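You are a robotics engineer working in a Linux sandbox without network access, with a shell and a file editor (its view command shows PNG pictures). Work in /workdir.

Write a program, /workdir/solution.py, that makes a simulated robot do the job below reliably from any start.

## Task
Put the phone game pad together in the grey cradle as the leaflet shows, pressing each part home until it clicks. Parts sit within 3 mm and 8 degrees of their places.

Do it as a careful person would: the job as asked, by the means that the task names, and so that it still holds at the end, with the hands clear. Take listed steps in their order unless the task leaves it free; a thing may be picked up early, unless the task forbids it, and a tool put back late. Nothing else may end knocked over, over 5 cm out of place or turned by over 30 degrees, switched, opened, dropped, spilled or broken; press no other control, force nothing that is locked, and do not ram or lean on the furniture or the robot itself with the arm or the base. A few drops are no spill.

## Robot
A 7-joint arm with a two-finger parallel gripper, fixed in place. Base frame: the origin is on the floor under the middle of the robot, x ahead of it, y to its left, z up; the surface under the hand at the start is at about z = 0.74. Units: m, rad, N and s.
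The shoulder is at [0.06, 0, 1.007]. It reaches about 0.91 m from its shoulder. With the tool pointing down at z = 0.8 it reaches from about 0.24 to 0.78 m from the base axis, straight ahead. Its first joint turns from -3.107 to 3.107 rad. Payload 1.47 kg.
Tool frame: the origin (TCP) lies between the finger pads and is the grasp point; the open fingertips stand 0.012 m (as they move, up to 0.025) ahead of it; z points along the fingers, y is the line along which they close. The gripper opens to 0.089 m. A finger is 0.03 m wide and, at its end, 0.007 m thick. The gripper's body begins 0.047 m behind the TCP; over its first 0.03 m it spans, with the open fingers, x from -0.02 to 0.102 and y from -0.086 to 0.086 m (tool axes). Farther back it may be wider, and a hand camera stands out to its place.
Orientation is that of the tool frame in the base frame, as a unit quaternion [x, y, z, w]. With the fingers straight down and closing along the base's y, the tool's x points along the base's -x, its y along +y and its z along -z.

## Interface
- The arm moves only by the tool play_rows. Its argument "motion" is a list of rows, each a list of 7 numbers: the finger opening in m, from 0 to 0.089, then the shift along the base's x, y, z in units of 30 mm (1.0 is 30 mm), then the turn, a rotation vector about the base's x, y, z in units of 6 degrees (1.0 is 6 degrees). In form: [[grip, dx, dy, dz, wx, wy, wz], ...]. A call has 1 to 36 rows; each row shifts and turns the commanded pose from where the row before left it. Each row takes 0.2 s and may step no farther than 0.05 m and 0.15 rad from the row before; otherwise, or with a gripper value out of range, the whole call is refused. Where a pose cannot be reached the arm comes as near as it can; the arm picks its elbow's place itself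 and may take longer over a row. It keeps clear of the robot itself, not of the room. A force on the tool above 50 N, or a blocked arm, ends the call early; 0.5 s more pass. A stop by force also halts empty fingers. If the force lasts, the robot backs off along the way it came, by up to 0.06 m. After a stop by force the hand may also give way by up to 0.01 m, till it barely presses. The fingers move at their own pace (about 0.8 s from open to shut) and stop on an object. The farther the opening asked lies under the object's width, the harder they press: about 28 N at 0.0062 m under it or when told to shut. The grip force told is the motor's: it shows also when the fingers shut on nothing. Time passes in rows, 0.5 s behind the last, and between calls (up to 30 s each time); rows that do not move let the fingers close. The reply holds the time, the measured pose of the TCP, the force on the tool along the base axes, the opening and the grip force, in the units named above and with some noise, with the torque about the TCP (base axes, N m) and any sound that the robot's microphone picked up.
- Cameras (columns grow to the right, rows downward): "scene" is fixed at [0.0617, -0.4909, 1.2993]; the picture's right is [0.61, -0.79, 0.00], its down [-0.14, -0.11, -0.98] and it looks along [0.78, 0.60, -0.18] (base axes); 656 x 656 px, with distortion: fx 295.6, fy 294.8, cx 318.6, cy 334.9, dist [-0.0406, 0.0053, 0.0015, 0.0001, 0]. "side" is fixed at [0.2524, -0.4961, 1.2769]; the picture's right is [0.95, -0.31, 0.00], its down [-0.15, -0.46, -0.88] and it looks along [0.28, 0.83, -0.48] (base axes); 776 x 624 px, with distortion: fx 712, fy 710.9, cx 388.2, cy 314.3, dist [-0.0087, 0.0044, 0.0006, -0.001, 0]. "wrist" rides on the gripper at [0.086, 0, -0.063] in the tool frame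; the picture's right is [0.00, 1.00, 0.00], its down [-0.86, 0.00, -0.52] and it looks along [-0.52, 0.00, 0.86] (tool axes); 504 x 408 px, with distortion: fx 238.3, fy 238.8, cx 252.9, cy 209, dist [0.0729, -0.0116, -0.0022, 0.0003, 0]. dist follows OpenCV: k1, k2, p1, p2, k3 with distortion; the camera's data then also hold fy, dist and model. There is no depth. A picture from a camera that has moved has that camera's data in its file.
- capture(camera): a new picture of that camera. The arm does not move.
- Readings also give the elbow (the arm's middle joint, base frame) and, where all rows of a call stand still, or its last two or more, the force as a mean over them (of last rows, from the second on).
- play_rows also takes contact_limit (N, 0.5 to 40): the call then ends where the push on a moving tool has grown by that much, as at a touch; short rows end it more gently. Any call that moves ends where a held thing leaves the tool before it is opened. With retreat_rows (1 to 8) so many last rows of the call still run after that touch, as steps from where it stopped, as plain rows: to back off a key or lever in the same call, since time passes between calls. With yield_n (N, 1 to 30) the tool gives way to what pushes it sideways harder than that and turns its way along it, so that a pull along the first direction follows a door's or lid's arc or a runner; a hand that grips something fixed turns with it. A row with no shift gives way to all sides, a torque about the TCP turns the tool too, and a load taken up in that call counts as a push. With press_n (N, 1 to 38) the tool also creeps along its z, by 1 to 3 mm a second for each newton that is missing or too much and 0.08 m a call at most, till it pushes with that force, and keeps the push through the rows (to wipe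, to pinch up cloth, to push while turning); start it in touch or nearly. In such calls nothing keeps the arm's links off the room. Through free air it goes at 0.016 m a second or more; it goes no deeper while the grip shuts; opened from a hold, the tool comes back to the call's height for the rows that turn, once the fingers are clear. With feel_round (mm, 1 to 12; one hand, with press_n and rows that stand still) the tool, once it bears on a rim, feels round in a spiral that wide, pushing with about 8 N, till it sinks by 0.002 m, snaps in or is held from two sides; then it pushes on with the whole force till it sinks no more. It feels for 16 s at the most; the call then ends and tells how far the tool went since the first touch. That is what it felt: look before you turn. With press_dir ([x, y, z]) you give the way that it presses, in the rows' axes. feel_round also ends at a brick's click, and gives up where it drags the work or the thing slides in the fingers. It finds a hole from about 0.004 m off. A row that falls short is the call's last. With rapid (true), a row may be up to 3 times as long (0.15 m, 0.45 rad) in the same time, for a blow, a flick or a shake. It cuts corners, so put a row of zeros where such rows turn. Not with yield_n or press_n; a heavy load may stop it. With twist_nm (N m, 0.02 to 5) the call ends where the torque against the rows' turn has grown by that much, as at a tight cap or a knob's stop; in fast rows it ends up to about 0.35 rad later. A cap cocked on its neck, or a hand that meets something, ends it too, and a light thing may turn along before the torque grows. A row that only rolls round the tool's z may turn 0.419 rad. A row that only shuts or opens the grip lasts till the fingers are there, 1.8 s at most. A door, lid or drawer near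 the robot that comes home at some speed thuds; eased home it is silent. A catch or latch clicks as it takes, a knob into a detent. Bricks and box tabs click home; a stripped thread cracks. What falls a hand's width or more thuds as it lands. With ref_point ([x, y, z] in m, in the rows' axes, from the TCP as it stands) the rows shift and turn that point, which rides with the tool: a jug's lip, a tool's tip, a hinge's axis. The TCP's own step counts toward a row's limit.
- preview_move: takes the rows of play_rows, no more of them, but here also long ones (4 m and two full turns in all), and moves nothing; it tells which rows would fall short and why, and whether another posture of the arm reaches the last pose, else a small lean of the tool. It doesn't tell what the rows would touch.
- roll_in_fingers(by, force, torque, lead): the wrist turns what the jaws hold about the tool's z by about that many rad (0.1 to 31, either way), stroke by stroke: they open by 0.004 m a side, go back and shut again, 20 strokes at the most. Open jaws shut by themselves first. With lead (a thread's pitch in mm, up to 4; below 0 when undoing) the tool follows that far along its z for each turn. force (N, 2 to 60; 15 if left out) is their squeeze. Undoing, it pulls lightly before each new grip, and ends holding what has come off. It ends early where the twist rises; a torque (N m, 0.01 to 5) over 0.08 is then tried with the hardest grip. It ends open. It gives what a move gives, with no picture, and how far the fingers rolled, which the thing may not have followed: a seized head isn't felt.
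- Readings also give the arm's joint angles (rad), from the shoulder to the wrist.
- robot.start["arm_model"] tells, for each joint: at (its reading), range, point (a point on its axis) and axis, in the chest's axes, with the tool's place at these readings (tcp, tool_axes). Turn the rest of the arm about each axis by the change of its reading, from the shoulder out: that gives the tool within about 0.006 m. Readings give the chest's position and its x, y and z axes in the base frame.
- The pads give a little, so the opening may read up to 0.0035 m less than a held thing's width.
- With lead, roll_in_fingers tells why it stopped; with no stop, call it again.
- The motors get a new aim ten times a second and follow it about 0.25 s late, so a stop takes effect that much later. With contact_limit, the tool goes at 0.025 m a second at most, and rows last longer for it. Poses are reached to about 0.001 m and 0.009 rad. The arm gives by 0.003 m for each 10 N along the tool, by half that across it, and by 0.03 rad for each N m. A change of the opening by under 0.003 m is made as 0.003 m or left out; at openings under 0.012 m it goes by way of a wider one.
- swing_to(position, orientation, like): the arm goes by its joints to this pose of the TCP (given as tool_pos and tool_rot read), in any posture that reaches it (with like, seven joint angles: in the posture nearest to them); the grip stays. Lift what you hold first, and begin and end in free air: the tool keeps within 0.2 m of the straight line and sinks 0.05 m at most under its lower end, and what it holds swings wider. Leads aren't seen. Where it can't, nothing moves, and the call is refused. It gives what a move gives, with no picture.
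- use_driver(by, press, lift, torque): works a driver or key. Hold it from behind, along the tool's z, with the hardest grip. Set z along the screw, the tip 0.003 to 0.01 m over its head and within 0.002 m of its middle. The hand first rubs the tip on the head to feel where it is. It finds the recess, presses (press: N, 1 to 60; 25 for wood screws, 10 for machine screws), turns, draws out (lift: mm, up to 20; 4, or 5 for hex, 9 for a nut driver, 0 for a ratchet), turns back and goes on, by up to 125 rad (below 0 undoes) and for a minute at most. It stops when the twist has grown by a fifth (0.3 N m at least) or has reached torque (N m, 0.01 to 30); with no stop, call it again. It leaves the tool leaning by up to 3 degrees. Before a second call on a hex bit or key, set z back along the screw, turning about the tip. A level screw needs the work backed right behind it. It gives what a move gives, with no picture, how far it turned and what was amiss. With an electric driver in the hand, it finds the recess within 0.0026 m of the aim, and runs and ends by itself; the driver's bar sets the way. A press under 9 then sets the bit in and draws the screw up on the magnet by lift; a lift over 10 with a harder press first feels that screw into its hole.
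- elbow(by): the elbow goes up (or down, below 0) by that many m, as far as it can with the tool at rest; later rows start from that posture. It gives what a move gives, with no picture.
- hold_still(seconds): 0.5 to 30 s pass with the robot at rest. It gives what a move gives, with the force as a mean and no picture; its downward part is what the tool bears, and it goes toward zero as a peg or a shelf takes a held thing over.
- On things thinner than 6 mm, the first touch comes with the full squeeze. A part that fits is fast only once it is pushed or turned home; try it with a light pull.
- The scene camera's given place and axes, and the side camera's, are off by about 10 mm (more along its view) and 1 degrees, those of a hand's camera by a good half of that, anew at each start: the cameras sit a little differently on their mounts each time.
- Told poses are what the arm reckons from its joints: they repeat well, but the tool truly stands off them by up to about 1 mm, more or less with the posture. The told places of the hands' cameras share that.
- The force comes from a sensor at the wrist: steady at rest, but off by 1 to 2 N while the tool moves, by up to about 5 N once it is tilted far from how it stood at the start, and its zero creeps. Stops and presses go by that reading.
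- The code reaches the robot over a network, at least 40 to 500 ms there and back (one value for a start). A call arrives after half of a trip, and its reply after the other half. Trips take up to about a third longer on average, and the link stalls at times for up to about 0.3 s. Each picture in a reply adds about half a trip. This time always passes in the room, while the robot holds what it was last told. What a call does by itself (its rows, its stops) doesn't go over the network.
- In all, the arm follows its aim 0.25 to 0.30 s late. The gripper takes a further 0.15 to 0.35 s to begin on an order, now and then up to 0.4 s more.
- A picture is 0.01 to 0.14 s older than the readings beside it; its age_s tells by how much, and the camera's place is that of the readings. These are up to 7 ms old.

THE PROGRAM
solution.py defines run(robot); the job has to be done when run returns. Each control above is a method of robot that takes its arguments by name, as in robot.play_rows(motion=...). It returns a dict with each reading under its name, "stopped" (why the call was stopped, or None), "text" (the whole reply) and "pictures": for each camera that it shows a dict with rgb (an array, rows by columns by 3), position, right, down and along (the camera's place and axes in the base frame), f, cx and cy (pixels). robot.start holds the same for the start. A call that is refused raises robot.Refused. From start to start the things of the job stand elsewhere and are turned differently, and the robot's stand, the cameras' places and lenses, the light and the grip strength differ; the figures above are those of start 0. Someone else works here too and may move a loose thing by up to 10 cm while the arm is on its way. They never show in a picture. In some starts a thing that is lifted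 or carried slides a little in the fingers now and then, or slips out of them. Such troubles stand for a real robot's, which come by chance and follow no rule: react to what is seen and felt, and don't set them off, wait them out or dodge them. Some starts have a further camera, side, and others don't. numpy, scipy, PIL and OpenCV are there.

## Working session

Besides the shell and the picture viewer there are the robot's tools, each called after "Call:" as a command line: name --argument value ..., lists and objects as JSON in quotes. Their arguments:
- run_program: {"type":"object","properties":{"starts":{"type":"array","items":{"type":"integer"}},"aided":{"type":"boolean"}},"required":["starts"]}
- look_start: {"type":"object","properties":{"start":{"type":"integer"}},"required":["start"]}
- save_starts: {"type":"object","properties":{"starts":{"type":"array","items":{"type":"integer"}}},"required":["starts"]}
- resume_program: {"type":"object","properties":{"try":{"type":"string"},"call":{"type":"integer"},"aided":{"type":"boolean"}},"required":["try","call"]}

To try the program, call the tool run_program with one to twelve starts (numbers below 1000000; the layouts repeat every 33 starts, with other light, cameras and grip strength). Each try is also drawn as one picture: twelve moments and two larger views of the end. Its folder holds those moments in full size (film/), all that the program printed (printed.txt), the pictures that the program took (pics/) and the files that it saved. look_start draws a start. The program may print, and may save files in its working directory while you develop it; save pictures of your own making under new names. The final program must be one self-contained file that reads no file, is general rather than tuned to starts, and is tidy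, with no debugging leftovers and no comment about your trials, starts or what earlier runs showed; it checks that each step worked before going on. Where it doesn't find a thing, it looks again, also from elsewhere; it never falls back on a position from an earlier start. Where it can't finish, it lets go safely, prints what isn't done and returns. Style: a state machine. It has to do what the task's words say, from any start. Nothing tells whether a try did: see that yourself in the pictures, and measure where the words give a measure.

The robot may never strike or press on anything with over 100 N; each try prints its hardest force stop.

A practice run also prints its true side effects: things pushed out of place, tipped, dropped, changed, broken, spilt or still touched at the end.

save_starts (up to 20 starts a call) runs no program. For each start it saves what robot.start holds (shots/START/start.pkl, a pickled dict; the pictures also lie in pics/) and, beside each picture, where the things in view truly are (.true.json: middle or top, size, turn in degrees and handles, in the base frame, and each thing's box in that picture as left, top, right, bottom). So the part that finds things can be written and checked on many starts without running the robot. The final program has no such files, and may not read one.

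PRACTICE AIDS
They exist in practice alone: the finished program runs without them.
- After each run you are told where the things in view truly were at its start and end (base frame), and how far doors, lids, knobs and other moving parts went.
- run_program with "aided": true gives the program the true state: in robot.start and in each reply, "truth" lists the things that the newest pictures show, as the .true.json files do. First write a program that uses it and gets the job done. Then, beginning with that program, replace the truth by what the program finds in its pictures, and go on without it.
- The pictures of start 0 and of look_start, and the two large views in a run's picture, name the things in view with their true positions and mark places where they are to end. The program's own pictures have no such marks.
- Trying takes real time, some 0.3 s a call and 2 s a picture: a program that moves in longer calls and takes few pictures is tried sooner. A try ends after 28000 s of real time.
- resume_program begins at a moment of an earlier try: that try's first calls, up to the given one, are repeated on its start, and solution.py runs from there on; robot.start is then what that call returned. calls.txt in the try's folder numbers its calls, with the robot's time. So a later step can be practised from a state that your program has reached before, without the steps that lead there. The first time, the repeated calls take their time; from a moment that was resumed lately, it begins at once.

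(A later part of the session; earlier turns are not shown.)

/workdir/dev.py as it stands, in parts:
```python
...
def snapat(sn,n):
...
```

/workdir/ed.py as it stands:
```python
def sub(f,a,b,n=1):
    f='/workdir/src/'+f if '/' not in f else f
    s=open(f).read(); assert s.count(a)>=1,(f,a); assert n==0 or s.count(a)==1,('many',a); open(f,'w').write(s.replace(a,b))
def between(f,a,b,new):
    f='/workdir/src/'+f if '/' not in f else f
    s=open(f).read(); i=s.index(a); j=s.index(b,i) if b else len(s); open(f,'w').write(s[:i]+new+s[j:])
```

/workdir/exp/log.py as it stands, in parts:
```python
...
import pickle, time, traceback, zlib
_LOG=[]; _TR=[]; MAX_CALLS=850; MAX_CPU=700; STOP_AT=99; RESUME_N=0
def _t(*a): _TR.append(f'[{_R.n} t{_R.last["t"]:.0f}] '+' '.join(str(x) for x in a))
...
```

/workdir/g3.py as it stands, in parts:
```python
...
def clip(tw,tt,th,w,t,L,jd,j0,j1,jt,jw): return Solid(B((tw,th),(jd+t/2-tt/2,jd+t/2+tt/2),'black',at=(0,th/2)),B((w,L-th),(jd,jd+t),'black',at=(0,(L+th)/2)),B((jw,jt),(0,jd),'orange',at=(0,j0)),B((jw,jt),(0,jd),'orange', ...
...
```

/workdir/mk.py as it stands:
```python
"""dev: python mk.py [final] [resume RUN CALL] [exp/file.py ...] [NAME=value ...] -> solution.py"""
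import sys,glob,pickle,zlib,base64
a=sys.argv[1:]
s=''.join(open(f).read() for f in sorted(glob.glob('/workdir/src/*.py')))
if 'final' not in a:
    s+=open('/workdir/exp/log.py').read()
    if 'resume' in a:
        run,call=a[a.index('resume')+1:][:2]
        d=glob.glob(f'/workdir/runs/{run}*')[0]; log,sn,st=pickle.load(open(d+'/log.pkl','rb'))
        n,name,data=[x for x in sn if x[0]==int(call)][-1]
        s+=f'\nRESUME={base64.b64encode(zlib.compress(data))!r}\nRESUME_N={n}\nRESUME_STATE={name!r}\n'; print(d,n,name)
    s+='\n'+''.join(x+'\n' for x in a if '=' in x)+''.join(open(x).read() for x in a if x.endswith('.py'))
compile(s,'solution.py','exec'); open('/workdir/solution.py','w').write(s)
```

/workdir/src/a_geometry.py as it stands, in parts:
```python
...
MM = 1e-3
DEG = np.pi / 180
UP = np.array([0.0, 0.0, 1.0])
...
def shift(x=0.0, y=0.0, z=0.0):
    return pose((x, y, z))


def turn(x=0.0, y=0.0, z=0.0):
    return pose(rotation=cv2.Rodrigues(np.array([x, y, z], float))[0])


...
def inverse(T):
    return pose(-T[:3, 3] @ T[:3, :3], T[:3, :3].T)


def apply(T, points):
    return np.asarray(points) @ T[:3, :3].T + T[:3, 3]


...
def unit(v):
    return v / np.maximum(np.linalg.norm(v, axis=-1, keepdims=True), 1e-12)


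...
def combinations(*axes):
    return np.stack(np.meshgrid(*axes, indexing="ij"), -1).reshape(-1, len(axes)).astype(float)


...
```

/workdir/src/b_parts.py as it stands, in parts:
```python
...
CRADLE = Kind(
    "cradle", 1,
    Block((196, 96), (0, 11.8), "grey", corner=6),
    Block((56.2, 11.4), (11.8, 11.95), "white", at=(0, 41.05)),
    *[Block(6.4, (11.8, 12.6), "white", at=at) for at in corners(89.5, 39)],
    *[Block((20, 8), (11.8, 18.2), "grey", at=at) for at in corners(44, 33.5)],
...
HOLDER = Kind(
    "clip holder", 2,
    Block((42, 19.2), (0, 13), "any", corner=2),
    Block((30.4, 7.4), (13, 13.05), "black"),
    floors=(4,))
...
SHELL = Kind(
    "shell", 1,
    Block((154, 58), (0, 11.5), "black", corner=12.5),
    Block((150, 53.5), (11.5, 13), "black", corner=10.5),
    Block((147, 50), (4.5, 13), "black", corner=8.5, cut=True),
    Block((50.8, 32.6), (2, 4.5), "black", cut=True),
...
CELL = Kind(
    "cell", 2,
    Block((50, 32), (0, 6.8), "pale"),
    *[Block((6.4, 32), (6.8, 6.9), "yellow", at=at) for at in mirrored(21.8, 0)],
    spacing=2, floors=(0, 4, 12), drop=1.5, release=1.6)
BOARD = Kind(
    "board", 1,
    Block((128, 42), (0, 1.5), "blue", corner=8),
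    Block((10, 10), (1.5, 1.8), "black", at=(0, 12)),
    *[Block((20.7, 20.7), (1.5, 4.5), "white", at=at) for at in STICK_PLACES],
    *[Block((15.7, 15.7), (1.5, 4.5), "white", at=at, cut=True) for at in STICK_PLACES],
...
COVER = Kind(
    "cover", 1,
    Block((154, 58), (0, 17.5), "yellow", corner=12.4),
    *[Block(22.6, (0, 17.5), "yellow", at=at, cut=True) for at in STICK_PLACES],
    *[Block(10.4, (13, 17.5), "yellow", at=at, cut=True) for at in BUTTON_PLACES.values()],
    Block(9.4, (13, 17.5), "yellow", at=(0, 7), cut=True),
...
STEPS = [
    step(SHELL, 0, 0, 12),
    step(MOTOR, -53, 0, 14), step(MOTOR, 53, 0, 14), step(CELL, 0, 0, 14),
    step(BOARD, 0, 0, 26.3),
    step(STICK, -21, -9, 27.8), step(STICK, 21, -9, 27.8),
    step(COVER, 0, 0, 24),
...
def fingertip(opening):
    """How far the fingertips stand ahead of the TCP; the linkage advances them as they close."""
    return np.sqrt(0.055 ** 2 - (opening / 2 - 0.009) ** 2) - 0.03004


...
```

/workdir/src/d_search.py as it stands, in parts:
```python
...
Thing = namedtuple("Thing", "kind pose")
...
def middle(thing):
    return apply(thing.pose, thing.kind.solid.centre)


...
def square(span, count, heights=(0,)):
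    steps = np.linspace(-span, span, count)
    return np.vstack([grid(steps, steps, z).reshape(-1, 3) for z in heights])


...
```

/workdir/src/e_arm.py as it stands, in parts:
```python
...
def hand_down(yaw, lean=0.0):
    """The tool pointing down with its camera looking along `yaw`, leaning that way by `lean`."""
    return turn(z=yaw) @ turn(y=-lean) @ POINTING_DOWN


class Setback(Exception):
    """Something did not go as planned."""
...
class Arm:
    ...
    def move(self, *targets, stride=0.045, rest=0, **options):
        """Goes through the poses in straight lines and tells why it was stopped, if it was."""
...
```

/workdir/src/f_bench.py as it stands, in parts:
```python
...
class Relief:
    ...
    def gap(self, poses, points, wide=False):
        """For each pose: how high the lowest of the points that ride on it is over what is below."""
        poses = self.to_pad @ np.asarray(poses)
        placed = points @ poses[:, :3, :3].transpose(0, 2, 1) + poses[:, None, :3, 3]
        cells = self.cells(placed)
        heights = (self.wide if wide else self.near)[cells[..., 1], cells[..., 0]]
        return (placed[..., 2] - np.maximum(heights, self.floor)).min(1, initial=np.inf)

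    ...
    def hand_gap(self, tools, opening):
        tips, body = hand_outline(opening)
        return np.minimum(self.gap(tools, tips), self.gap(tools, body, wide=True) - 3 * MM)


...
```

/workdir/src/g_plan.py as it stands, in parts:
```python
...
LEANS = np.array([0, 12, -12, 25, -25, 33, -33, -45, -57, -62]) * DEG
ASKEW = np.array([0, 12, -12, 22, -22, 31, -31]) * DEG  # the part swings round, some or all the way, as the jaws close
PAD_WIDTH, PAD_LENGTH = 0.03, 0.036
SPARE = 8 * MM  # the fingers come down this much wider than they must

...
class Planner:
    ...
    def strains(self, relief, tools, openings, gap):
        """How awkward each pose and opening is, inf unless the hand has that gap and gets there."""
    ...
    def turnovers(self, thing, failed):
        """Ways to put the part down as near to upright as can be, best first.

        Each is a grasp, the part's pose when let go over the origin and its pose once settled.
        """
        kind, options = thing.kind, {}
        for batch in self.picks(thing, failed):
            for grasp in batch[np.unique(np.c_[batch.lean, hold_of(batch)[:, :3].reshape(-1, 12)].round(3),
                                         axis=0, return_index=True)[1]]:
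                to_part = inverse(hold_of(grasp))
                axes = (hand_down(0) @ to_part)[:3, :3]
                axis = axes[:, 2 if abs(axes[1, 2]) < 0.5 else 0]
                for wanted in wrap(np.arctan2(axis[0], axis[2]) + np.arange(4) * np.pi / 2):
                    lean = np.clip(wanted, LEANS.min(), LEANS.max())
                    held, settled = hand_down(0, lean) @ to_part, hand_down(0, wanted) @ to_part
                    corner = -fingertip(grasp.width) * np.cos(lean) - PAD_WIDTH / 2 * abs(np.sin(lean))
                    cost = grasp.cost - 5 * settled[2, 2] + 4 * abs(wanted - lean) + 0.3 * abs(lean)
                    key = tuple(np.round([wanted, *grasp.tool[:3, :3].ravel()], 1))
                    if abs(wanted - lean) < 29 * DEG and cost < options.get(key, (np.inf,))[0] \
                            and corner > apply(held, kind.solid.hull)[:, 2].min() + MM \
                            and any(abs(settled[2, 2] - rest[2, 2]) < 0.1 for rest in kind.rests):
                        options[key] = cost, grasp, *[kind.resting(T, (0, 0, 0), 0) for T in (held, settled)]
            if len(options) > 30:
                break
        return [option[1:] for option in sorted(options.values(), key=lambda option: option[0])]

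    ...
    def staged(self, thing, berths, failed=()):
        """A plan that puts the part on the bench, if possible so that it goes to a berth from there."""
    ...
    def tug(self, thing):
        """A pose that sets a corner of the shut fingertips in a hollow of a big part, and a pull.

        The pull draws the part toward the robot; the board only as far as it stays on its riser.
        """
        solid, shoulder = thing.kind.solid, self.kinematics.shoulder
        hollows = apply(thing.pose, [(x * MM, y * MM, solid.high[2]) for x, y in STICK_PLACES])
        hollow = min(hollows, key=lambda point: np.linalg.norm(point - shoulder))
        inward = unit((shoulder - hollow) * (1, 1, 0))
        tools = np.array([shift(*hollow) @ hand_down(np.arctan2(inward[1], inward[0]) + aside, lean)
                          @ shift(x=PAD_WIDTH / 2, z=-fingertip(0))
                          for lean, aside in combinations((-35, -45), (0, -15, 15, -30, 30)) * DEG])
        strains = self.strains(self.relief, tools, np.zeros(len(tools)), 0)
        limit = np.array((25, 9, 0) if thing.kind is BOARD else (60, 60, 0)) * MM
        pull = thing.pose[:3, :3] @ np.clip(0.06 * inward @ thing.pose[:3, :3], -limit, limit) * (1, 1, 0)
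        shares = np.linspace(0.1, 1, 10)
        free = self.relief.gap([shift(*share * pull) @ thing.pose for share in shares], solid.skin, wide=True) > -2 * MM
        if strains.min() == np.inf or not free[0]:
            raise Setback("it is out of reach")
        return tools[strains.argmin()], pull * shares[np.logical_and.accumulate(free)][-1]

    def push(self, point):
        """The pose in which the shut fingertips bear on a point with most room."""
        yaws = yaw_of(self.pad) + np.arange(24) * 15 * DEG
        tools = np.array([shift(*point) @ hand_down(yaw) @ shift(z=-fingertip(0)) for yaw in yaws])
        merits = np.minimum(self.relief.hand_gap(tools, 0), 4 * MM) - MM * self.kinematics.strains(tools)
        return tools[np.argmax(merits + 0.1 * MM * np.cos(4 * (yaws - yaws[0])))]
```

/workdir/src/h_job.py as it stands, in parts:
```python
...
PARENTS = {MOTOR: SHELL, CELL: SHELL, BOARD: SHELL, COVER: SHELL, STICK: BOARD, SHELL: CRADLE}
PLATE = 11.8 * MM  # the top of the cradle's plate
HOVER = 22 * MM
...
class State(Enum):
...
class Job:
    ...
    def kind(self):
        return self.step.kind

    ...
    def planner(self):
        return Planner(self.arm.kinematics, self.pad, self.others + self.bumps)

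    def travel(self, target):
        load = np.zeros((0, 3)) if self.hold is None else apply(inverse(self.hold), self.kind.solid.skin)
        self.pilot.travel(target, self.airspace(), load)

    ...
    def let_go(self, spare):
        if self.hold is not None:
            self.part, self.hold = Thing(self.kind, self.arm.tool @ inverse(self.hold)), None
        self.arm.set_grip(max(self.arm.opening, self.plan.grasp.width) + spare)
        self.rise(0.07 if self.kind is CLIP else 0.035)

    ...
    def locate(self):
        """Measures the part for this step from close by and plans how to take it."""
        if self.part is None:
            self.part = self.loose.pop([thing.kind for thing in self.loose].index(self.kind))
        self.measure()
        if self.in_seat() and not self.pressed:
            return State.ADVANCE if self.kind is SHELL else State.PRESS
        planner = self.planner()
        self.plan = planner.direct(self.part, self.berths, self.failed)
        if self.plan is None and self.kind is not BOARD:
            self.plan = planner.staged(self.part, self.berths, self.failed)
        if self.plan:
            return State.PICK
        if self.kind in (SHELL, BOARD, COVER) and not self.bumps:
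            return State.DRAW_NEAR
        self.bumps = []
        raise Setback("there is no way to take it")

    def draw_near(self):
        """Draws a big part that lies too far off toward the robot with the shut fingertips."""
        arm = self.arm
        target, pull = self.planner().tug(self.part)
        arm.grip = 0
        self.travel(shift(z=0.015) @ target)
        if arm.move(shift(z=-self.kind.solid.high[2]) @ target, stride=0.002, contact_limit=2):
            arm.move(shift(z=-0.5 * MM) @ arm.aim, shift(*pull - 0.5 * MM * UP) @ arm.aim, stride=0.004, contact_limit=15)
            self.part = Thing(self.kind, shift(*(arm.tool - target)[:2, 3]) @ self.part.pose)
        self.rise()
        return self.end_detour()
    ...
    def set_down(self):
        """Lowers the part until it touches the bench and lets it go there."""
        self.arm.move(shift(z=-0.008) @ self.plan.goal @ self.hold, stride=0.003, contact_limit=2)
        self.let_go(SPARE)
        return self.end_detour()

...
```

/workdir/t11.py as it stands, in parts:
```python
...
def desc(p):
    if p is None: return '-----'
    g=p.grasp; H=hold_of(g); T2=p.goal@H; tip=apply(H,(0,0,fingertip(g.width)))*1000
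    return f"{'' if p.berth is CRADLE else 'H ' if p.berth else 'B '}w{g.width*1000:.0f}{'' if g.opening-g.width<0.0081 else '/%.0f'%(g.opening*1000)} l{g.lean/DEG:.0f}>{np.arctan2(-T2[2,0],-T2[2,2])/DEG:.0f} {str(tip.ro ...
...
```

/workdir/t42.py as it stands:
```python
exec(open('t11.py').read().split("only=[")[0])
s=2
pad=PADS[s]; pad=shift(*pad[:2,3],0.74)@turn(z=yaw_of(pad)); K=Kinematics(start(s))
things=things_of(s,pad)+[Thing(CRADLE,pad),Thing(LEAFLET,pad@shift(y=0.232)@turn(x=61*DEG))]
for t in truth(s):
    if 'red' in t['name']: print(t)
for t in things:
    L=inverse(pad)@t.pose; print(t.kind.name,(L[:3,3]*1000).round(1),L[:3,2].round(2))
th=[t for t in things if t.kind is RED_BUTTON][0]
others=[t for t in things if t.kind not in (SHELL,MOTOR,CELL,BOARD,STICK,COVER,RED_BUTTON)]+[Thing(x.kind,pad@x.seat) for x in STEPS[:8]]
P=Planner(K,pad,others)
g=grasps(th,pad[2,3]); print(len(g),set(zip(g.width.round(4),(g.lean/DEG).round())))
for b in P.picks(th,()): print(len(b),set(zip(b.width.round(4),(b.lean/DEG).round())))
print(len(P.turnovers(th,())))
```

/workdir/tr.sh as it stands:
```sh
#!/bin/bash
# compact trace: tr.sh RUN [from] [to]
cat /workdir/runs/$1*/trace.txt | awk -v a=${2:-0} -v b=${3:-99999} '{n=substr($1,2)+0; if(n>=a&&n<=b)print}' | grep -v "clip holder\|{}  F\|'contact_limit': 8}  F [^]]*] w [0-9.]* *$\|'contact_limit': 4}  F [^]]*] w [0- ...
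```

```bash
cd /workdir; W=260 ./tr.sh 022_start134 278 420 | cut -c1-260 | head -70; sed -n 1,60p dev.py | cut -c1-220
```

```text
[278] ADVANCE 7 cover
[278] LOCATE 8 red button | refine [-84.4 -59.1 4.4] y-42.6 t90.0 1.4 | fit red button [0. 0. 0.] [-0. 0. 0.2] 0.73 | at [-84.4 -59.1 4.4] y-42.4 t90.0 plan BENCH [-360. -245.5 4.5] y180.0 t90.0 w9/17 l-45>-45 [15.6 10.2 5.5] cpu6
[284] PICK 8 red button | fit red button [0.01 0.16 -0. ] [0. -0. -0.3] 0.77 | !! Setback('the fingers did not close on it')
[294] RECOVER 8 red button
[294] LOCATE 8 red button | refine [-84.6 -53.2 4. ] y90.1 t0.1 -0.27 | fit red button [0.03 0.03 0. ] [-0. -0. 0.] 0.34 | !! Setback('it is not where it was expected')
[299] RECOVER 8 red button
[299] SURVEY 8 red button | find phone clip 0.74 [315.8 -14.5 14.7] y73.4 t89.9 | find steering key 0.84 [-192.6 43.6 3.8] y116.8 t0.1 | find thumb cap 0.75 [-328.5 -141.8 -0.3] y90.1 t0.1 | find thumb cap 0.73 [-139.4 -132.6 -0.1] y90.1 t0.1 | find red button
[330] LOCATE 8 red button | refine [-112.2 -47.3 4.6] y-20.6 t90.0 1.54 | fit red button [0.1 0.01 0. ] [-0. 0. 0.4] 0.87 | at [-112.2 -47.2 4.4] y-20.2 t90.0 plan BENCH [362.6 -180. 1.7] y-0.0 t28.0 w9/17 l0>-62 [-3.5 0. 18. ] cpu7
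[334] PICK 8 red button | fit red button [0.24 -0.3 0. ] [-0. 0. 0.2] 0.87 | c4 F [0. -0.9 0.8] LIM  | !! Setback('the fingers met something')
[341] RECOVER 8 red button
[341] LOCATE 8 red button | refine [-112.5 -47.5 4.5] y-19.4 t90.0 1.54 | fit red button [0.08 0.03 0. ] [0. -0. -0.4] 0.87 | at [-112.4 -47.5 4.4] y-19.8 t90.0 plan BENCH [-300. -204.5 4.5] y-0.0 t90.0 w9/17 l0>-0 [-5. 1. 5.5] cpu6
[345] PICK 8 red button | fit red button [0.33 0.07 0. ] [0. -0. -0.3] 0.67
[351] CARRY 8 red button | fit red button [0.31 -0.18 0. ] [-0. 0. 1.3] 0.85 | fit red button [0. -0.12 -0.68] [-0. -0. 0.3] 0.85
[354] SET_DOWN 8 red button | c2 F [-0.1 -0.6 0.2] LIM 
[357] LOCATE 8 red button | refine [-300.2 -204.4 3.7] y-2.0 t90.0 1.65 | fit red button [-0.09 -0.36 -0. ] [-0. 0. 0.7] 0.87 | at [-300.4 -204.7 4.2] y-1.3 t90.0 plan BENCH [362.6 -180. 1.7] y-0.0 t28.0 w9/17 l0>-62 [-3.5 0. 18. ] cpu8
[363] PICK 8 red button | fit red button [0.3 -0.45 0. ] [0. -0. -1.6] 0.89
[369] CARRY 8 red button | fit red button [0.64 -0.12 0. ] [0. -0. 0.] 0.83 | fit red button [0.09 -0.13 0.82] [-0. 0. 0.] 0.59
[373] SET_DOWN 8 red button | c2 F [-0.6 -1.3 0.3] LIM 
[376] LOCATE 8 red button | refine [349.4 -179.8 4.5] y86.8 t89.9 1.63 | fit red button [-0.05 0.12 -0. ] [-0. 0. 0.6] 0.84 | at [349.3 -179.8 4.8] y87.4 t89.9 plan BENCH [362.6 -180. 1.7] y-0.0 t28.0 w9/17 l0>-62 [-3.5 -0. 18. ] cpu7
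[380] PICK 8 red button | fit red button [-0.02 0.49 -0. ] [-0. 0. 1.2] 0.88
[387] CARRY 8 red button | fit red button [0.76 -0.19 0. ] [0. -0. 0.] 0.9 | fit red button [0.1 -0.15 1. ] [-0. 0. 0.1] 0.91
[392] SET_DOWN 8 red button | c2 F [-0.5 -1.1 1.3] LIM 
[395] LOCATE 8 red button | refine [364.5 -180.4 0.3] y90.1 t0.1 1.72 | fit red button [-0.01 0.06 -0. ] [0. 0. 0.] 0.91 | at [364.5 -180.3 0.4] y90.1 t0.1 plan home w9/17 l0>0 [-0. -0. 6.] cpu6
[400] PICK 8 red button | fit red button [0.19 -0.04 0. ] [0. -0. -0.] 0.93
[406] CARRY 8 red button | fit red button [-0.08 -0.11 -0. ] [-0. 0. -0.] 0.84 | fit red button [-0.01 -0.1 0.44] [0. -0. -0.] 0.84 | fit cradle [0.2 -0.07 0. ] [0. -0. -0.] 0.87 | fit cover [0.05 -0.34 0. ] [-0. 0. 0.] 0.79
[409] SEAT 8 red button | c2 [-0.5 0.6 -0.2] F [-0.4 -0.5 1. ] LIM  | p5 [-0.5 1.1 -0.7] F [-0.5 -0.3 4.3] | p10 [-0.9 1.9 -0.6] F [-0.2 -0.4 8.2] | p16 [-1.1 2.1 -0.7] F [0.6 -2.2 14.8] | p24 [-1.3 2. -0.8] F [-0. -1.7 22.5] | p1 [-0.1 -2.5 -0.3] F [-0.9 1.5 
[418] INSPECT 8 red button

"""dev: load the sections as one namespace"""
import glob as _g
for _f in sorted(_g.glob('/workdir/src/*.py')): exec(compile(open(_f).read(),_f,'exec'))
np.set_printoptions(precision=4,suppress=True,linewidth=170)
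def overlay(view,items,size=(420,320),pad=8,gamma=0.55,covers=()):
    """crop round the first item, edges drawn as dots; picture turned upright"""
    uvs=[]
    for solid,T in items:
        e=solid.edges(apply(inverse(T),view.eye),0.8/238); P=apply(T,e.points); uvs.append(view.project(P[~view.hides(P,covers)]))
    box=view.project(apply(items[0][1],items[0][0].hull)); lo=box.min(0)-pad; hi=box.max(0)+pad; s=min(size[0]/(hi-lo)[0],size[1]/(hi-lo)[1]); c=(lo+hi)/2
    A=np.array([[-s,0,size[0]/2+c[0]*s],[0,-s,size[1]/2+c[1]*s]]); im=cv2.warpAffine((255*(np.clip(view.rgb[:,:,::-1],0,255)/255.)**gamma).astype(np.uint8),A,size,flags=cv2.INTER_CUBIC)
    for uv,col in zip(uvs,[(255,0,255),(0,255,0),(255,255,0),(0,0,255)]*9):
        for q in uv@A[:,:2].T+A[:,2]: cv2.circle(im,(int(q[0]*8),int(q[1]*8)),8,col,-1,cv2.LINE_AA,3)
    return im
def sheet(ims,n,name='/workdir/v/a.png',labels=None):
    ims=[i.copy() for i in ims]
    for i,l in zip(ims,labels or []): cv2.putText(i,str(l),(3,14),0,0.5,(0,0,0),3); cv2.putText(i,str(l),(3,14),0,0.5,(255,255,255),1)
    ims=ims+[np.zeros_like(ims[0])]*(-len(ims)%n)
    cv2.imwrite(name,np.vstack([np.hstack(ims[i:i+n]) for i in range(0,len(ims),n)]))
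import pickle
def runlog(run):
    import glob; return pickle.load(open(glob.glob(f'/workdir/runs/{run:03d}_*/log.pkl')[0],'rb'))
def crop(rgb,box=(100,130,404,408),s=1.5,gamma=0.5):
    x0,y0,x1,y1=box; return cv2.resize((255*(np.asarray(rgb)[y0:y1,x0:x1,::-1][::-1,::-1]/255.)**gamma).astype(np.uint8),None,fx=s,fy=s,interpolation=cv2.INTER_CUBIC)
def runviews(run):
    """(log, snaps, start); log entries of captures get .view"""
    import glob; d=sorted(glob.glob(f'/workdir/runs/{run}*'))[0]
    log,sn,st=pickle.load(open(d+'/log.pkl','rb')); last=st
    for e in log:
        if 'tool_pos' in e['reply']: last=e['reply']
        if e['pic'] is not None and e['args']['camera']=='wrist':
            v=View(e['pic']); v.tool=pose(last['tool_pos'],v.pose[:3,:3]@CAMERA_IN_TOOL[:3,:3].T); v.pose=v.tool@CAMERA_IN_TOOL@e['mount']; v.covers=[(fingers(last['opening']),v.tool)]
            v.truth=e['reply'].get('truth'); v.n=e['n']; v.state=e['state']; v.step=e['step']; e['view']=v
    return log,sn,st
KINDS={k.name:k for k in [*SEARCH_ORDER,CRADLE,LEAFLET,HOLDER,BUMP]}
def snapat(sn,n):
    import types
    def dec(v):
        if isinstance(v,tuple) and v and isinstance(v[0],str) and v[0]=='T': return Thing(KINDS[v[1]],v[2])
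        if isinstance(v,tuple) and v and isinstance(v[0],str) and v[0]=='P':
            g=np.zeros(1,GRASP)
            for k in v[1]: g[k]=v[1][k]
            return Plan(g.view(np.recarray)[0],v[2],CRADLE if v[3] is True else KINDS.get(v[3]))
        if isinstance(v,list): return [dec(x) for x in v]
        return v
    a,b=pickle.loads([x for x in sn if x[0]<=n][-1][2]); J=Job.__new__(Job); J.__dict__.update({k:dec(v) for k,v in a.items()}); J.arm=types.SimpleNamespace(**b); return J
def full(v,gamma=0.6,s=1): return cv2.resize((255*(v.rgb[::-1,::-1,::-1]/255.)**gamma).astype(np.uint8),None,fx=s,fy=s,interpolation=cv2.INTER_CUBIC)
```

```bash
cd /workdir; cp -r src bak/src_2200; cat > /tmp/e.py <<'E'
exec(open('/workdir/ed.py').read())
sub('g_plan.py','lean = np.clip(wanted, LEANS.min(), LEANS.max())','lean = np.clip(wanted, *RELEASE_LEANS)')
sub('g_plan.py','PAD_WIDTH, PAD_LENGTH = 0.03, 0.036\n','RELEASE_LEANS = -65 * DEG, 33 * DEG  # beyond them the back of the hand or its camera meets the bench\nPAD_WIDTH, PAD_LENGTH = 0.03, 0.036\n')
sub('g_plan.py','''        return tools[strains.argmin()], pull * shares[np.logical_and.accumulate(free)][-1]
''','''        return tools[strains.argmin()], pull * shares[np.logical_and.accumulate(free)][-1] - 0.5 * MM * UP

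    def drag(self, thing):
        """A pose that sets the shut fingertips on top of a small part, and a pull toward more room."""
        solid, hull = thing.kind.solid, apply(thing.pose, thing.kind.solid.hull)
        foot, top = (np.r_[middle(thing)[:2], height] for height in (hull[:, 2].min(), hull[:, 2].max()))
        around, options = square(solid.radius + 0.018, 13), []
        for yaw, back in combinations(np.arange(24) * 15, (0, 180)) * DEG:
            pull = apply(turn(z=yaw), (0.024, 0, 0))
            way = np.array([shift(*share * pull) for share in np.linspace(0.2, 1, 5)])
            tool = shift(*top) @ hand_down(yaw + back) @ shift(z=-fingertip(0))
            if self.relief.gap(way, hull).min() > -2 * MM and self.relief.hand_gap([tool, *way @ tool], 0).min() > 0:
                crowd = np.mean(self.relief.gap([shift(*point) for point in foot + pull + around], np.zeros((1, 3))) < -2 * MM)
                options.append((crowd + 2 * abs(np.linalg.norm((foot + pull)[:2]) - 0.5), tool, pull - 1.2 * MM * UP))
        for _, tool, pull in sorted(options, key=lambda option: option[0]):
            if self.kinematics.strains([tool, shift(*pull) @ tool]).max() < np.inf:
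                return tool, pull
        raise Setback("there is no way to take it")
''')
sub('h_job.py','''        if self.kind in (SHELL, BOARD, COVER) and not self.bumps:
            return State.DRAW_NEAR
        self.bumps = []
        raise Setback("there is no way to take it")

    def draw_near(self):
        """Draws a big part that lies too far off toward the robot with the shut fingertips."""
        arm = self.arm
        target, pull = self.planner().tug(self.part)
        arm.grip = 0
        self.travel(shift(z=0.015) @ target)
        if arm.move(shift(z=-self.kind.solid.high[2]) @ target, stride=0.002, contact_limit=2):
            arm.move(shift(z=-0.5 * MM) @ arm.aim, shift(*pull - 0.5 * MM * UP) @ arm.aim, stride=0.004, contact_limit=15)
            self.part = Thing(self.kind, shift(*(arm.tool - target)[:2, 3]) @ self.part.pose)
''','''        if self.kind in LARGE and self.bumps:
            self.bumps = []
            raise Setback("there is no way to take it")
        return State.DRAW_NEAR

    def draw_near(self):
        """Draws a part that cannot be taken where it lies to a better place with the shut fingertips."""
        arm, planner, self.bumps = self.arm, self.planner(), []
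        target, pull = planner.tug(self.part) if self.kind in LARGE else planner.drag(self.part)
        arm.grip = 0
        self.travel(shift(z=0.015) @ target)
        if arm.move(shift(z=-min(self.kind.solid.high[2], 0.018)) @ target, stride=0.002, contact_limit=2):
            arm.move(shift(z=pull[2]) @ arm.aim, shift(*pull) @ arm.aim, stride=0.004, contact_limit=15)
            self.part = Thing(self.kind, shift(*0.8 * (arm.tool - target)[:2, 3]) @ self.part.pose)
''')
sub('h_job.py','PLATE = 11.8 * MM','LARGE = (SHELL, BOARD, COVER)\nPLATE = 11.8 * MM')
sub('h_job.py','''        """Lowers the part until it touches the bench and lets it go there."""
        self.arm.move(shift(z=-0.008) @ self.plan.goal @ self.hold, stride=0.003, contact_limit=2)
        self.let_go(SPARE)
''','''        """Lowers the part until it touches the bench and lets it go, drawing one that stands on edge over."""
        arm, goal = self.arm, self.plan.goal
        arm.move(shift(z=-0.008) @ goal @ self.hold, stride=0.003, contact_limit=2)
        if all(abs(goal[2, 2] - rest[2, 2]) > 0.03 for rest in self.kind.rests):
            back = -unit(arm.tool[:3, 2] * (1, 1, 0))
            arm.move(shift(*(1.5 * back - 0.5 * UP) * MM) @ arm.aim, stride=MM)
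            arm.grip = self.plan.grasp.width + 3 * MM
            arm.move(shift(*3 * MM * back) @ arm.aim, stride=0.6 * MM)
        self.let_go(SPARE)
''')
E
python /tmp/e.py; cat >> t42.py <<'E'
t0=time.time(); tool,pull=P.drag(th); print((inverse(pad)@tool)[:3,3],pull@pad[:3,:3],time.time()-t0)
th2=Thing(th.kind,shift(*0.8*pull[:2])@th.pose); print(desc(P.staged(th2,[Thing(CRADLE,pad@STEPS[8].seat)])))
E
OMP_NUM_THREADS=1 python t42.py | tail -3
```

```text
leaflet [  0. 232.   0.] [ 0.   -0.87  0.48]
1042 {(np.float64(0.0089), np.float64(0.0)), (np.float64(0.0111), np.float64(-12.0)), (np.float64(0.0111), np.float64(33.0)), (np.float64(0.0111), np.float64(-57.0)), (np.float64(0.0111), np.float64(-25.0)), (np.float64(0.0111), np.float64(0.0)), (np.float64(0.0111), np.float64(-45.0)), (np.float64(0.0111), np.float64(-33.0)), (np.float64(0.0111), np.float64(-62.0)), (np.float64(0.0111), np.float64(12.0)), (np.float64(0.0111), np.float64(25.0))}
0Traceback (most recent call last):
  File "/workdir/t42.py", line 15, in <module>
    t0=time.time(); tool,pull=P.drag(th); print((inverse(pad)@tool)[:3,3],pull@pad[:3,:3],time.time()-t0)
                              ~~~~~~^^^^
  File "/workdir/src/g_plan.py", line 244, in drag
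    raise Setback("there is no way to take it")
Setback: there is no way to take it
```

```bash
cd /workdir; cat > /tmp/e.py <<'E'
exec(open('/workdir/ed.py').read())
between('g_plan.py','    def drag(self, thing):','    def push(self','''    def drag(self, thing):
        """A pose that sets the shut fingertips on top of a small part, and a pull toward more room."""
        hull, around = apply(thing.pose, thing.kind.solid.hull), square(thing.kind.solid.radius + 0.018, 13)
        foot, top = (np.r_[middle(thing)[:2], height] for height in (hull[:, 2].min(), hull[:, 2].max()))

        def crowding(pull):
            gaps = self.relief.gap([shift(*point) for point in foot + pull + around], np.zeros((1, 3)))
            return np.mean(gaps < -3 * MM) + 2 * abs(np.linalg.norm((foot + pull)[:2]) - 0.5)

        yaws = np.arange(24) * 15 * DEG
        for pull in sorted((apply(turn(z=yaw), (0.024, 0, 0)) for yaw in yaws), key=crowding):
            way = np.array([shift(*share * pull) for share in np.linspace(0, 1, 6)])
            if self.relief.gap(way[1:], hull).min() < -3 * MM:
                continue
            for x in (0, 0.011, -0.011):
                tools = np.array([shift(*top) @ hand_down(yaw) @ shift(x, 0, -fingertip(0)) for yaw in yaws])
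                strains = sum(self.strains(self.relief, step @ tools, np.zeros(len(tools)), 0) for step in way[[0, 2, 5]])
                if strains.min() < np.inf:
                    return tools[np.argmin(strains - 50 * np.abs(tools[:, :3, 0] @ pull))], pull - 1.2 * MM * UP
        raise Setback("there is no way to take it")

''')
E
python /tmp/e.py; sed -i 's/^th=\[t for t in things if t.kind is RED_BUTTON\]\[0\]/th=[t for t in things if t.kind is RED_BUTTON][0]; th=Thing(th.kind,shift(z=0.002)@th.pose)/' t42.py;  OMP_NUM_THREADS=1 python t42.py | tail -2
```

```text
[-0.0882 -0.0624  0.0331] [-0.017  -0.0169 -0.0012] 0.27074623107910156
B w9 l0>-65 [-3 0 18]
```

```bash
cd /workdir; ls runs | tail -22 | tr '\n' ' '; cat > t43.py <<'E'
exec(open('data.py').read())
for d in sorted(glob.glob('runs/022_*')):
    log,sn,st=pickle.load(open(d+'/log.pkl','rb')); n=[x[0] for x in sn if x[1]=='locate'][0]; J=snapat(sn,n); del log
    H=[t for t in J.fixtures if t.kind is HOLDER]; c=[t for t in J.loose if t.kind is CELL][0]
    print(d,[((inverse(J.pad)@t.pose)[:3,3]*1000).round() for t in H],[((inverse(c.pose)@t.pose)[:3,3]*1000).round() for t in H])
E
OMP_NUM_THREADS=1 python t43.py; du -sh runs; df -h /workdir | tail -1; cat t40.py
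```

```text
020_start75 020_start82 020_start87 020_start97 021_start100 021_start103 021_start104 021_start105 021_start106 021_start107 021_start108 021_start130 021_start68 021_start99 022_start132 022_start134 022_start136 022_start139 022_start141 022_start147 022_start153 022_start154 runs/022_start132 [array([282., -27.,   4.])] [array([-10.,  68.,  -8.])]
runs/022_start134 [array([282., -27.,   4.])] [array([-5., 68., -8.])]
runs/022_start136 [array([256., -47.,   4.])] [array([-10.,  68.,  -8.])]
runs/022_start139 [array([282., -28.,   4.])] [array([-6., 68., -8.])]
runs/022_start141 [array([282., -29.,   4.])] [array([-10.,  70.,  -8.])]
runs/022_start147 [array([260., -24.,   4.])] [array([-8., 69., -8.])]
runs/022_start153 [array([282., -29.,   4.])] [array([-8., 69., -8.])]
runs/022_start154 [array([282., -28.,   4.])] [array([-8., 69., -8.])]
5.2G	runs
/dev/vda        252G  7.7G   74G  10% /
"""replay of surveys and close looks in run logs: t40.py RUN [from to]"""
exec(open('data.py').read())
import sys,time
log,sn,st=runviews(sys.argv[1]); a,b=(map(int,sys.argv[2:4]) if len(sys.argv)>2 else (0,9999))
for (n,name,_),(m,*_) in zip(sn,sn[1:]):
    if not a<=n<=b or name not in('survey','locate','inspect'): continue
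    J=snapat([x for x in sn if x[0]==n and x[1]==name],n); V=[e['view'] for e in log if 'view' in e and n<e['n']<=m]; P=inverse(J.pad); t0=time.process_time()
    def show(T,k): 
        c=apply(T,k.solid.centre); tr=[t for t in V[-1].truth or [] if TRUTHKIND.get(t['name']) is k]; t=min(tr,key=lambda t:np.linalg.norm(c-t['centre'])) if tr else None
        return f"{k.name} {(apply(P,c)*1000).round(1)} t{tilt_of(T)/DEG:.0f}"+(f" err {((c-t['centre'])*1000).round(1)} t{t['tilt']}" if t else '')
    if name=='survey':
        E=[Evidence(v,J.grey,J.fixtures[:1]+J.seated) for v in V]; TER=J.terrain(apply(J.pad,BENCH_AREA)); last=find_leaflet(E,J.pad)
        for k in sorted([s.kind for s in STEPS[len(J.seated):]],key=SEARCH_ORDER.index):
            for e in E: e.explain(last.kind.solid,last.pose)
            f=find(k,E,TER); last=Thing(k,f.pose)
            if k is J.kind: print(n,'survey',show(f.pose,k),round(f.share,2)); GUESS=last
    else:
        if J.part is None: J.part=J.loose.pop([t.kind for t in J.loose].index(J.kind)); J.part=globals().pop('GUESS',J.part)
        f=J.interpret(V[:2]); print(n,name,show(f.pose,J.kind),round(f.support,2),f'{time.process_time()-t0:.0f}s')
```

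```bash
cd /workdir; sed -i 's/MAX_CALLS=850; MAX_CPU=700/MAX_CALLS=950; MAX_CPU=900/' exp/log.py; python mk.py; cp -r src bak/src_2215
```

```text
(no output)
```

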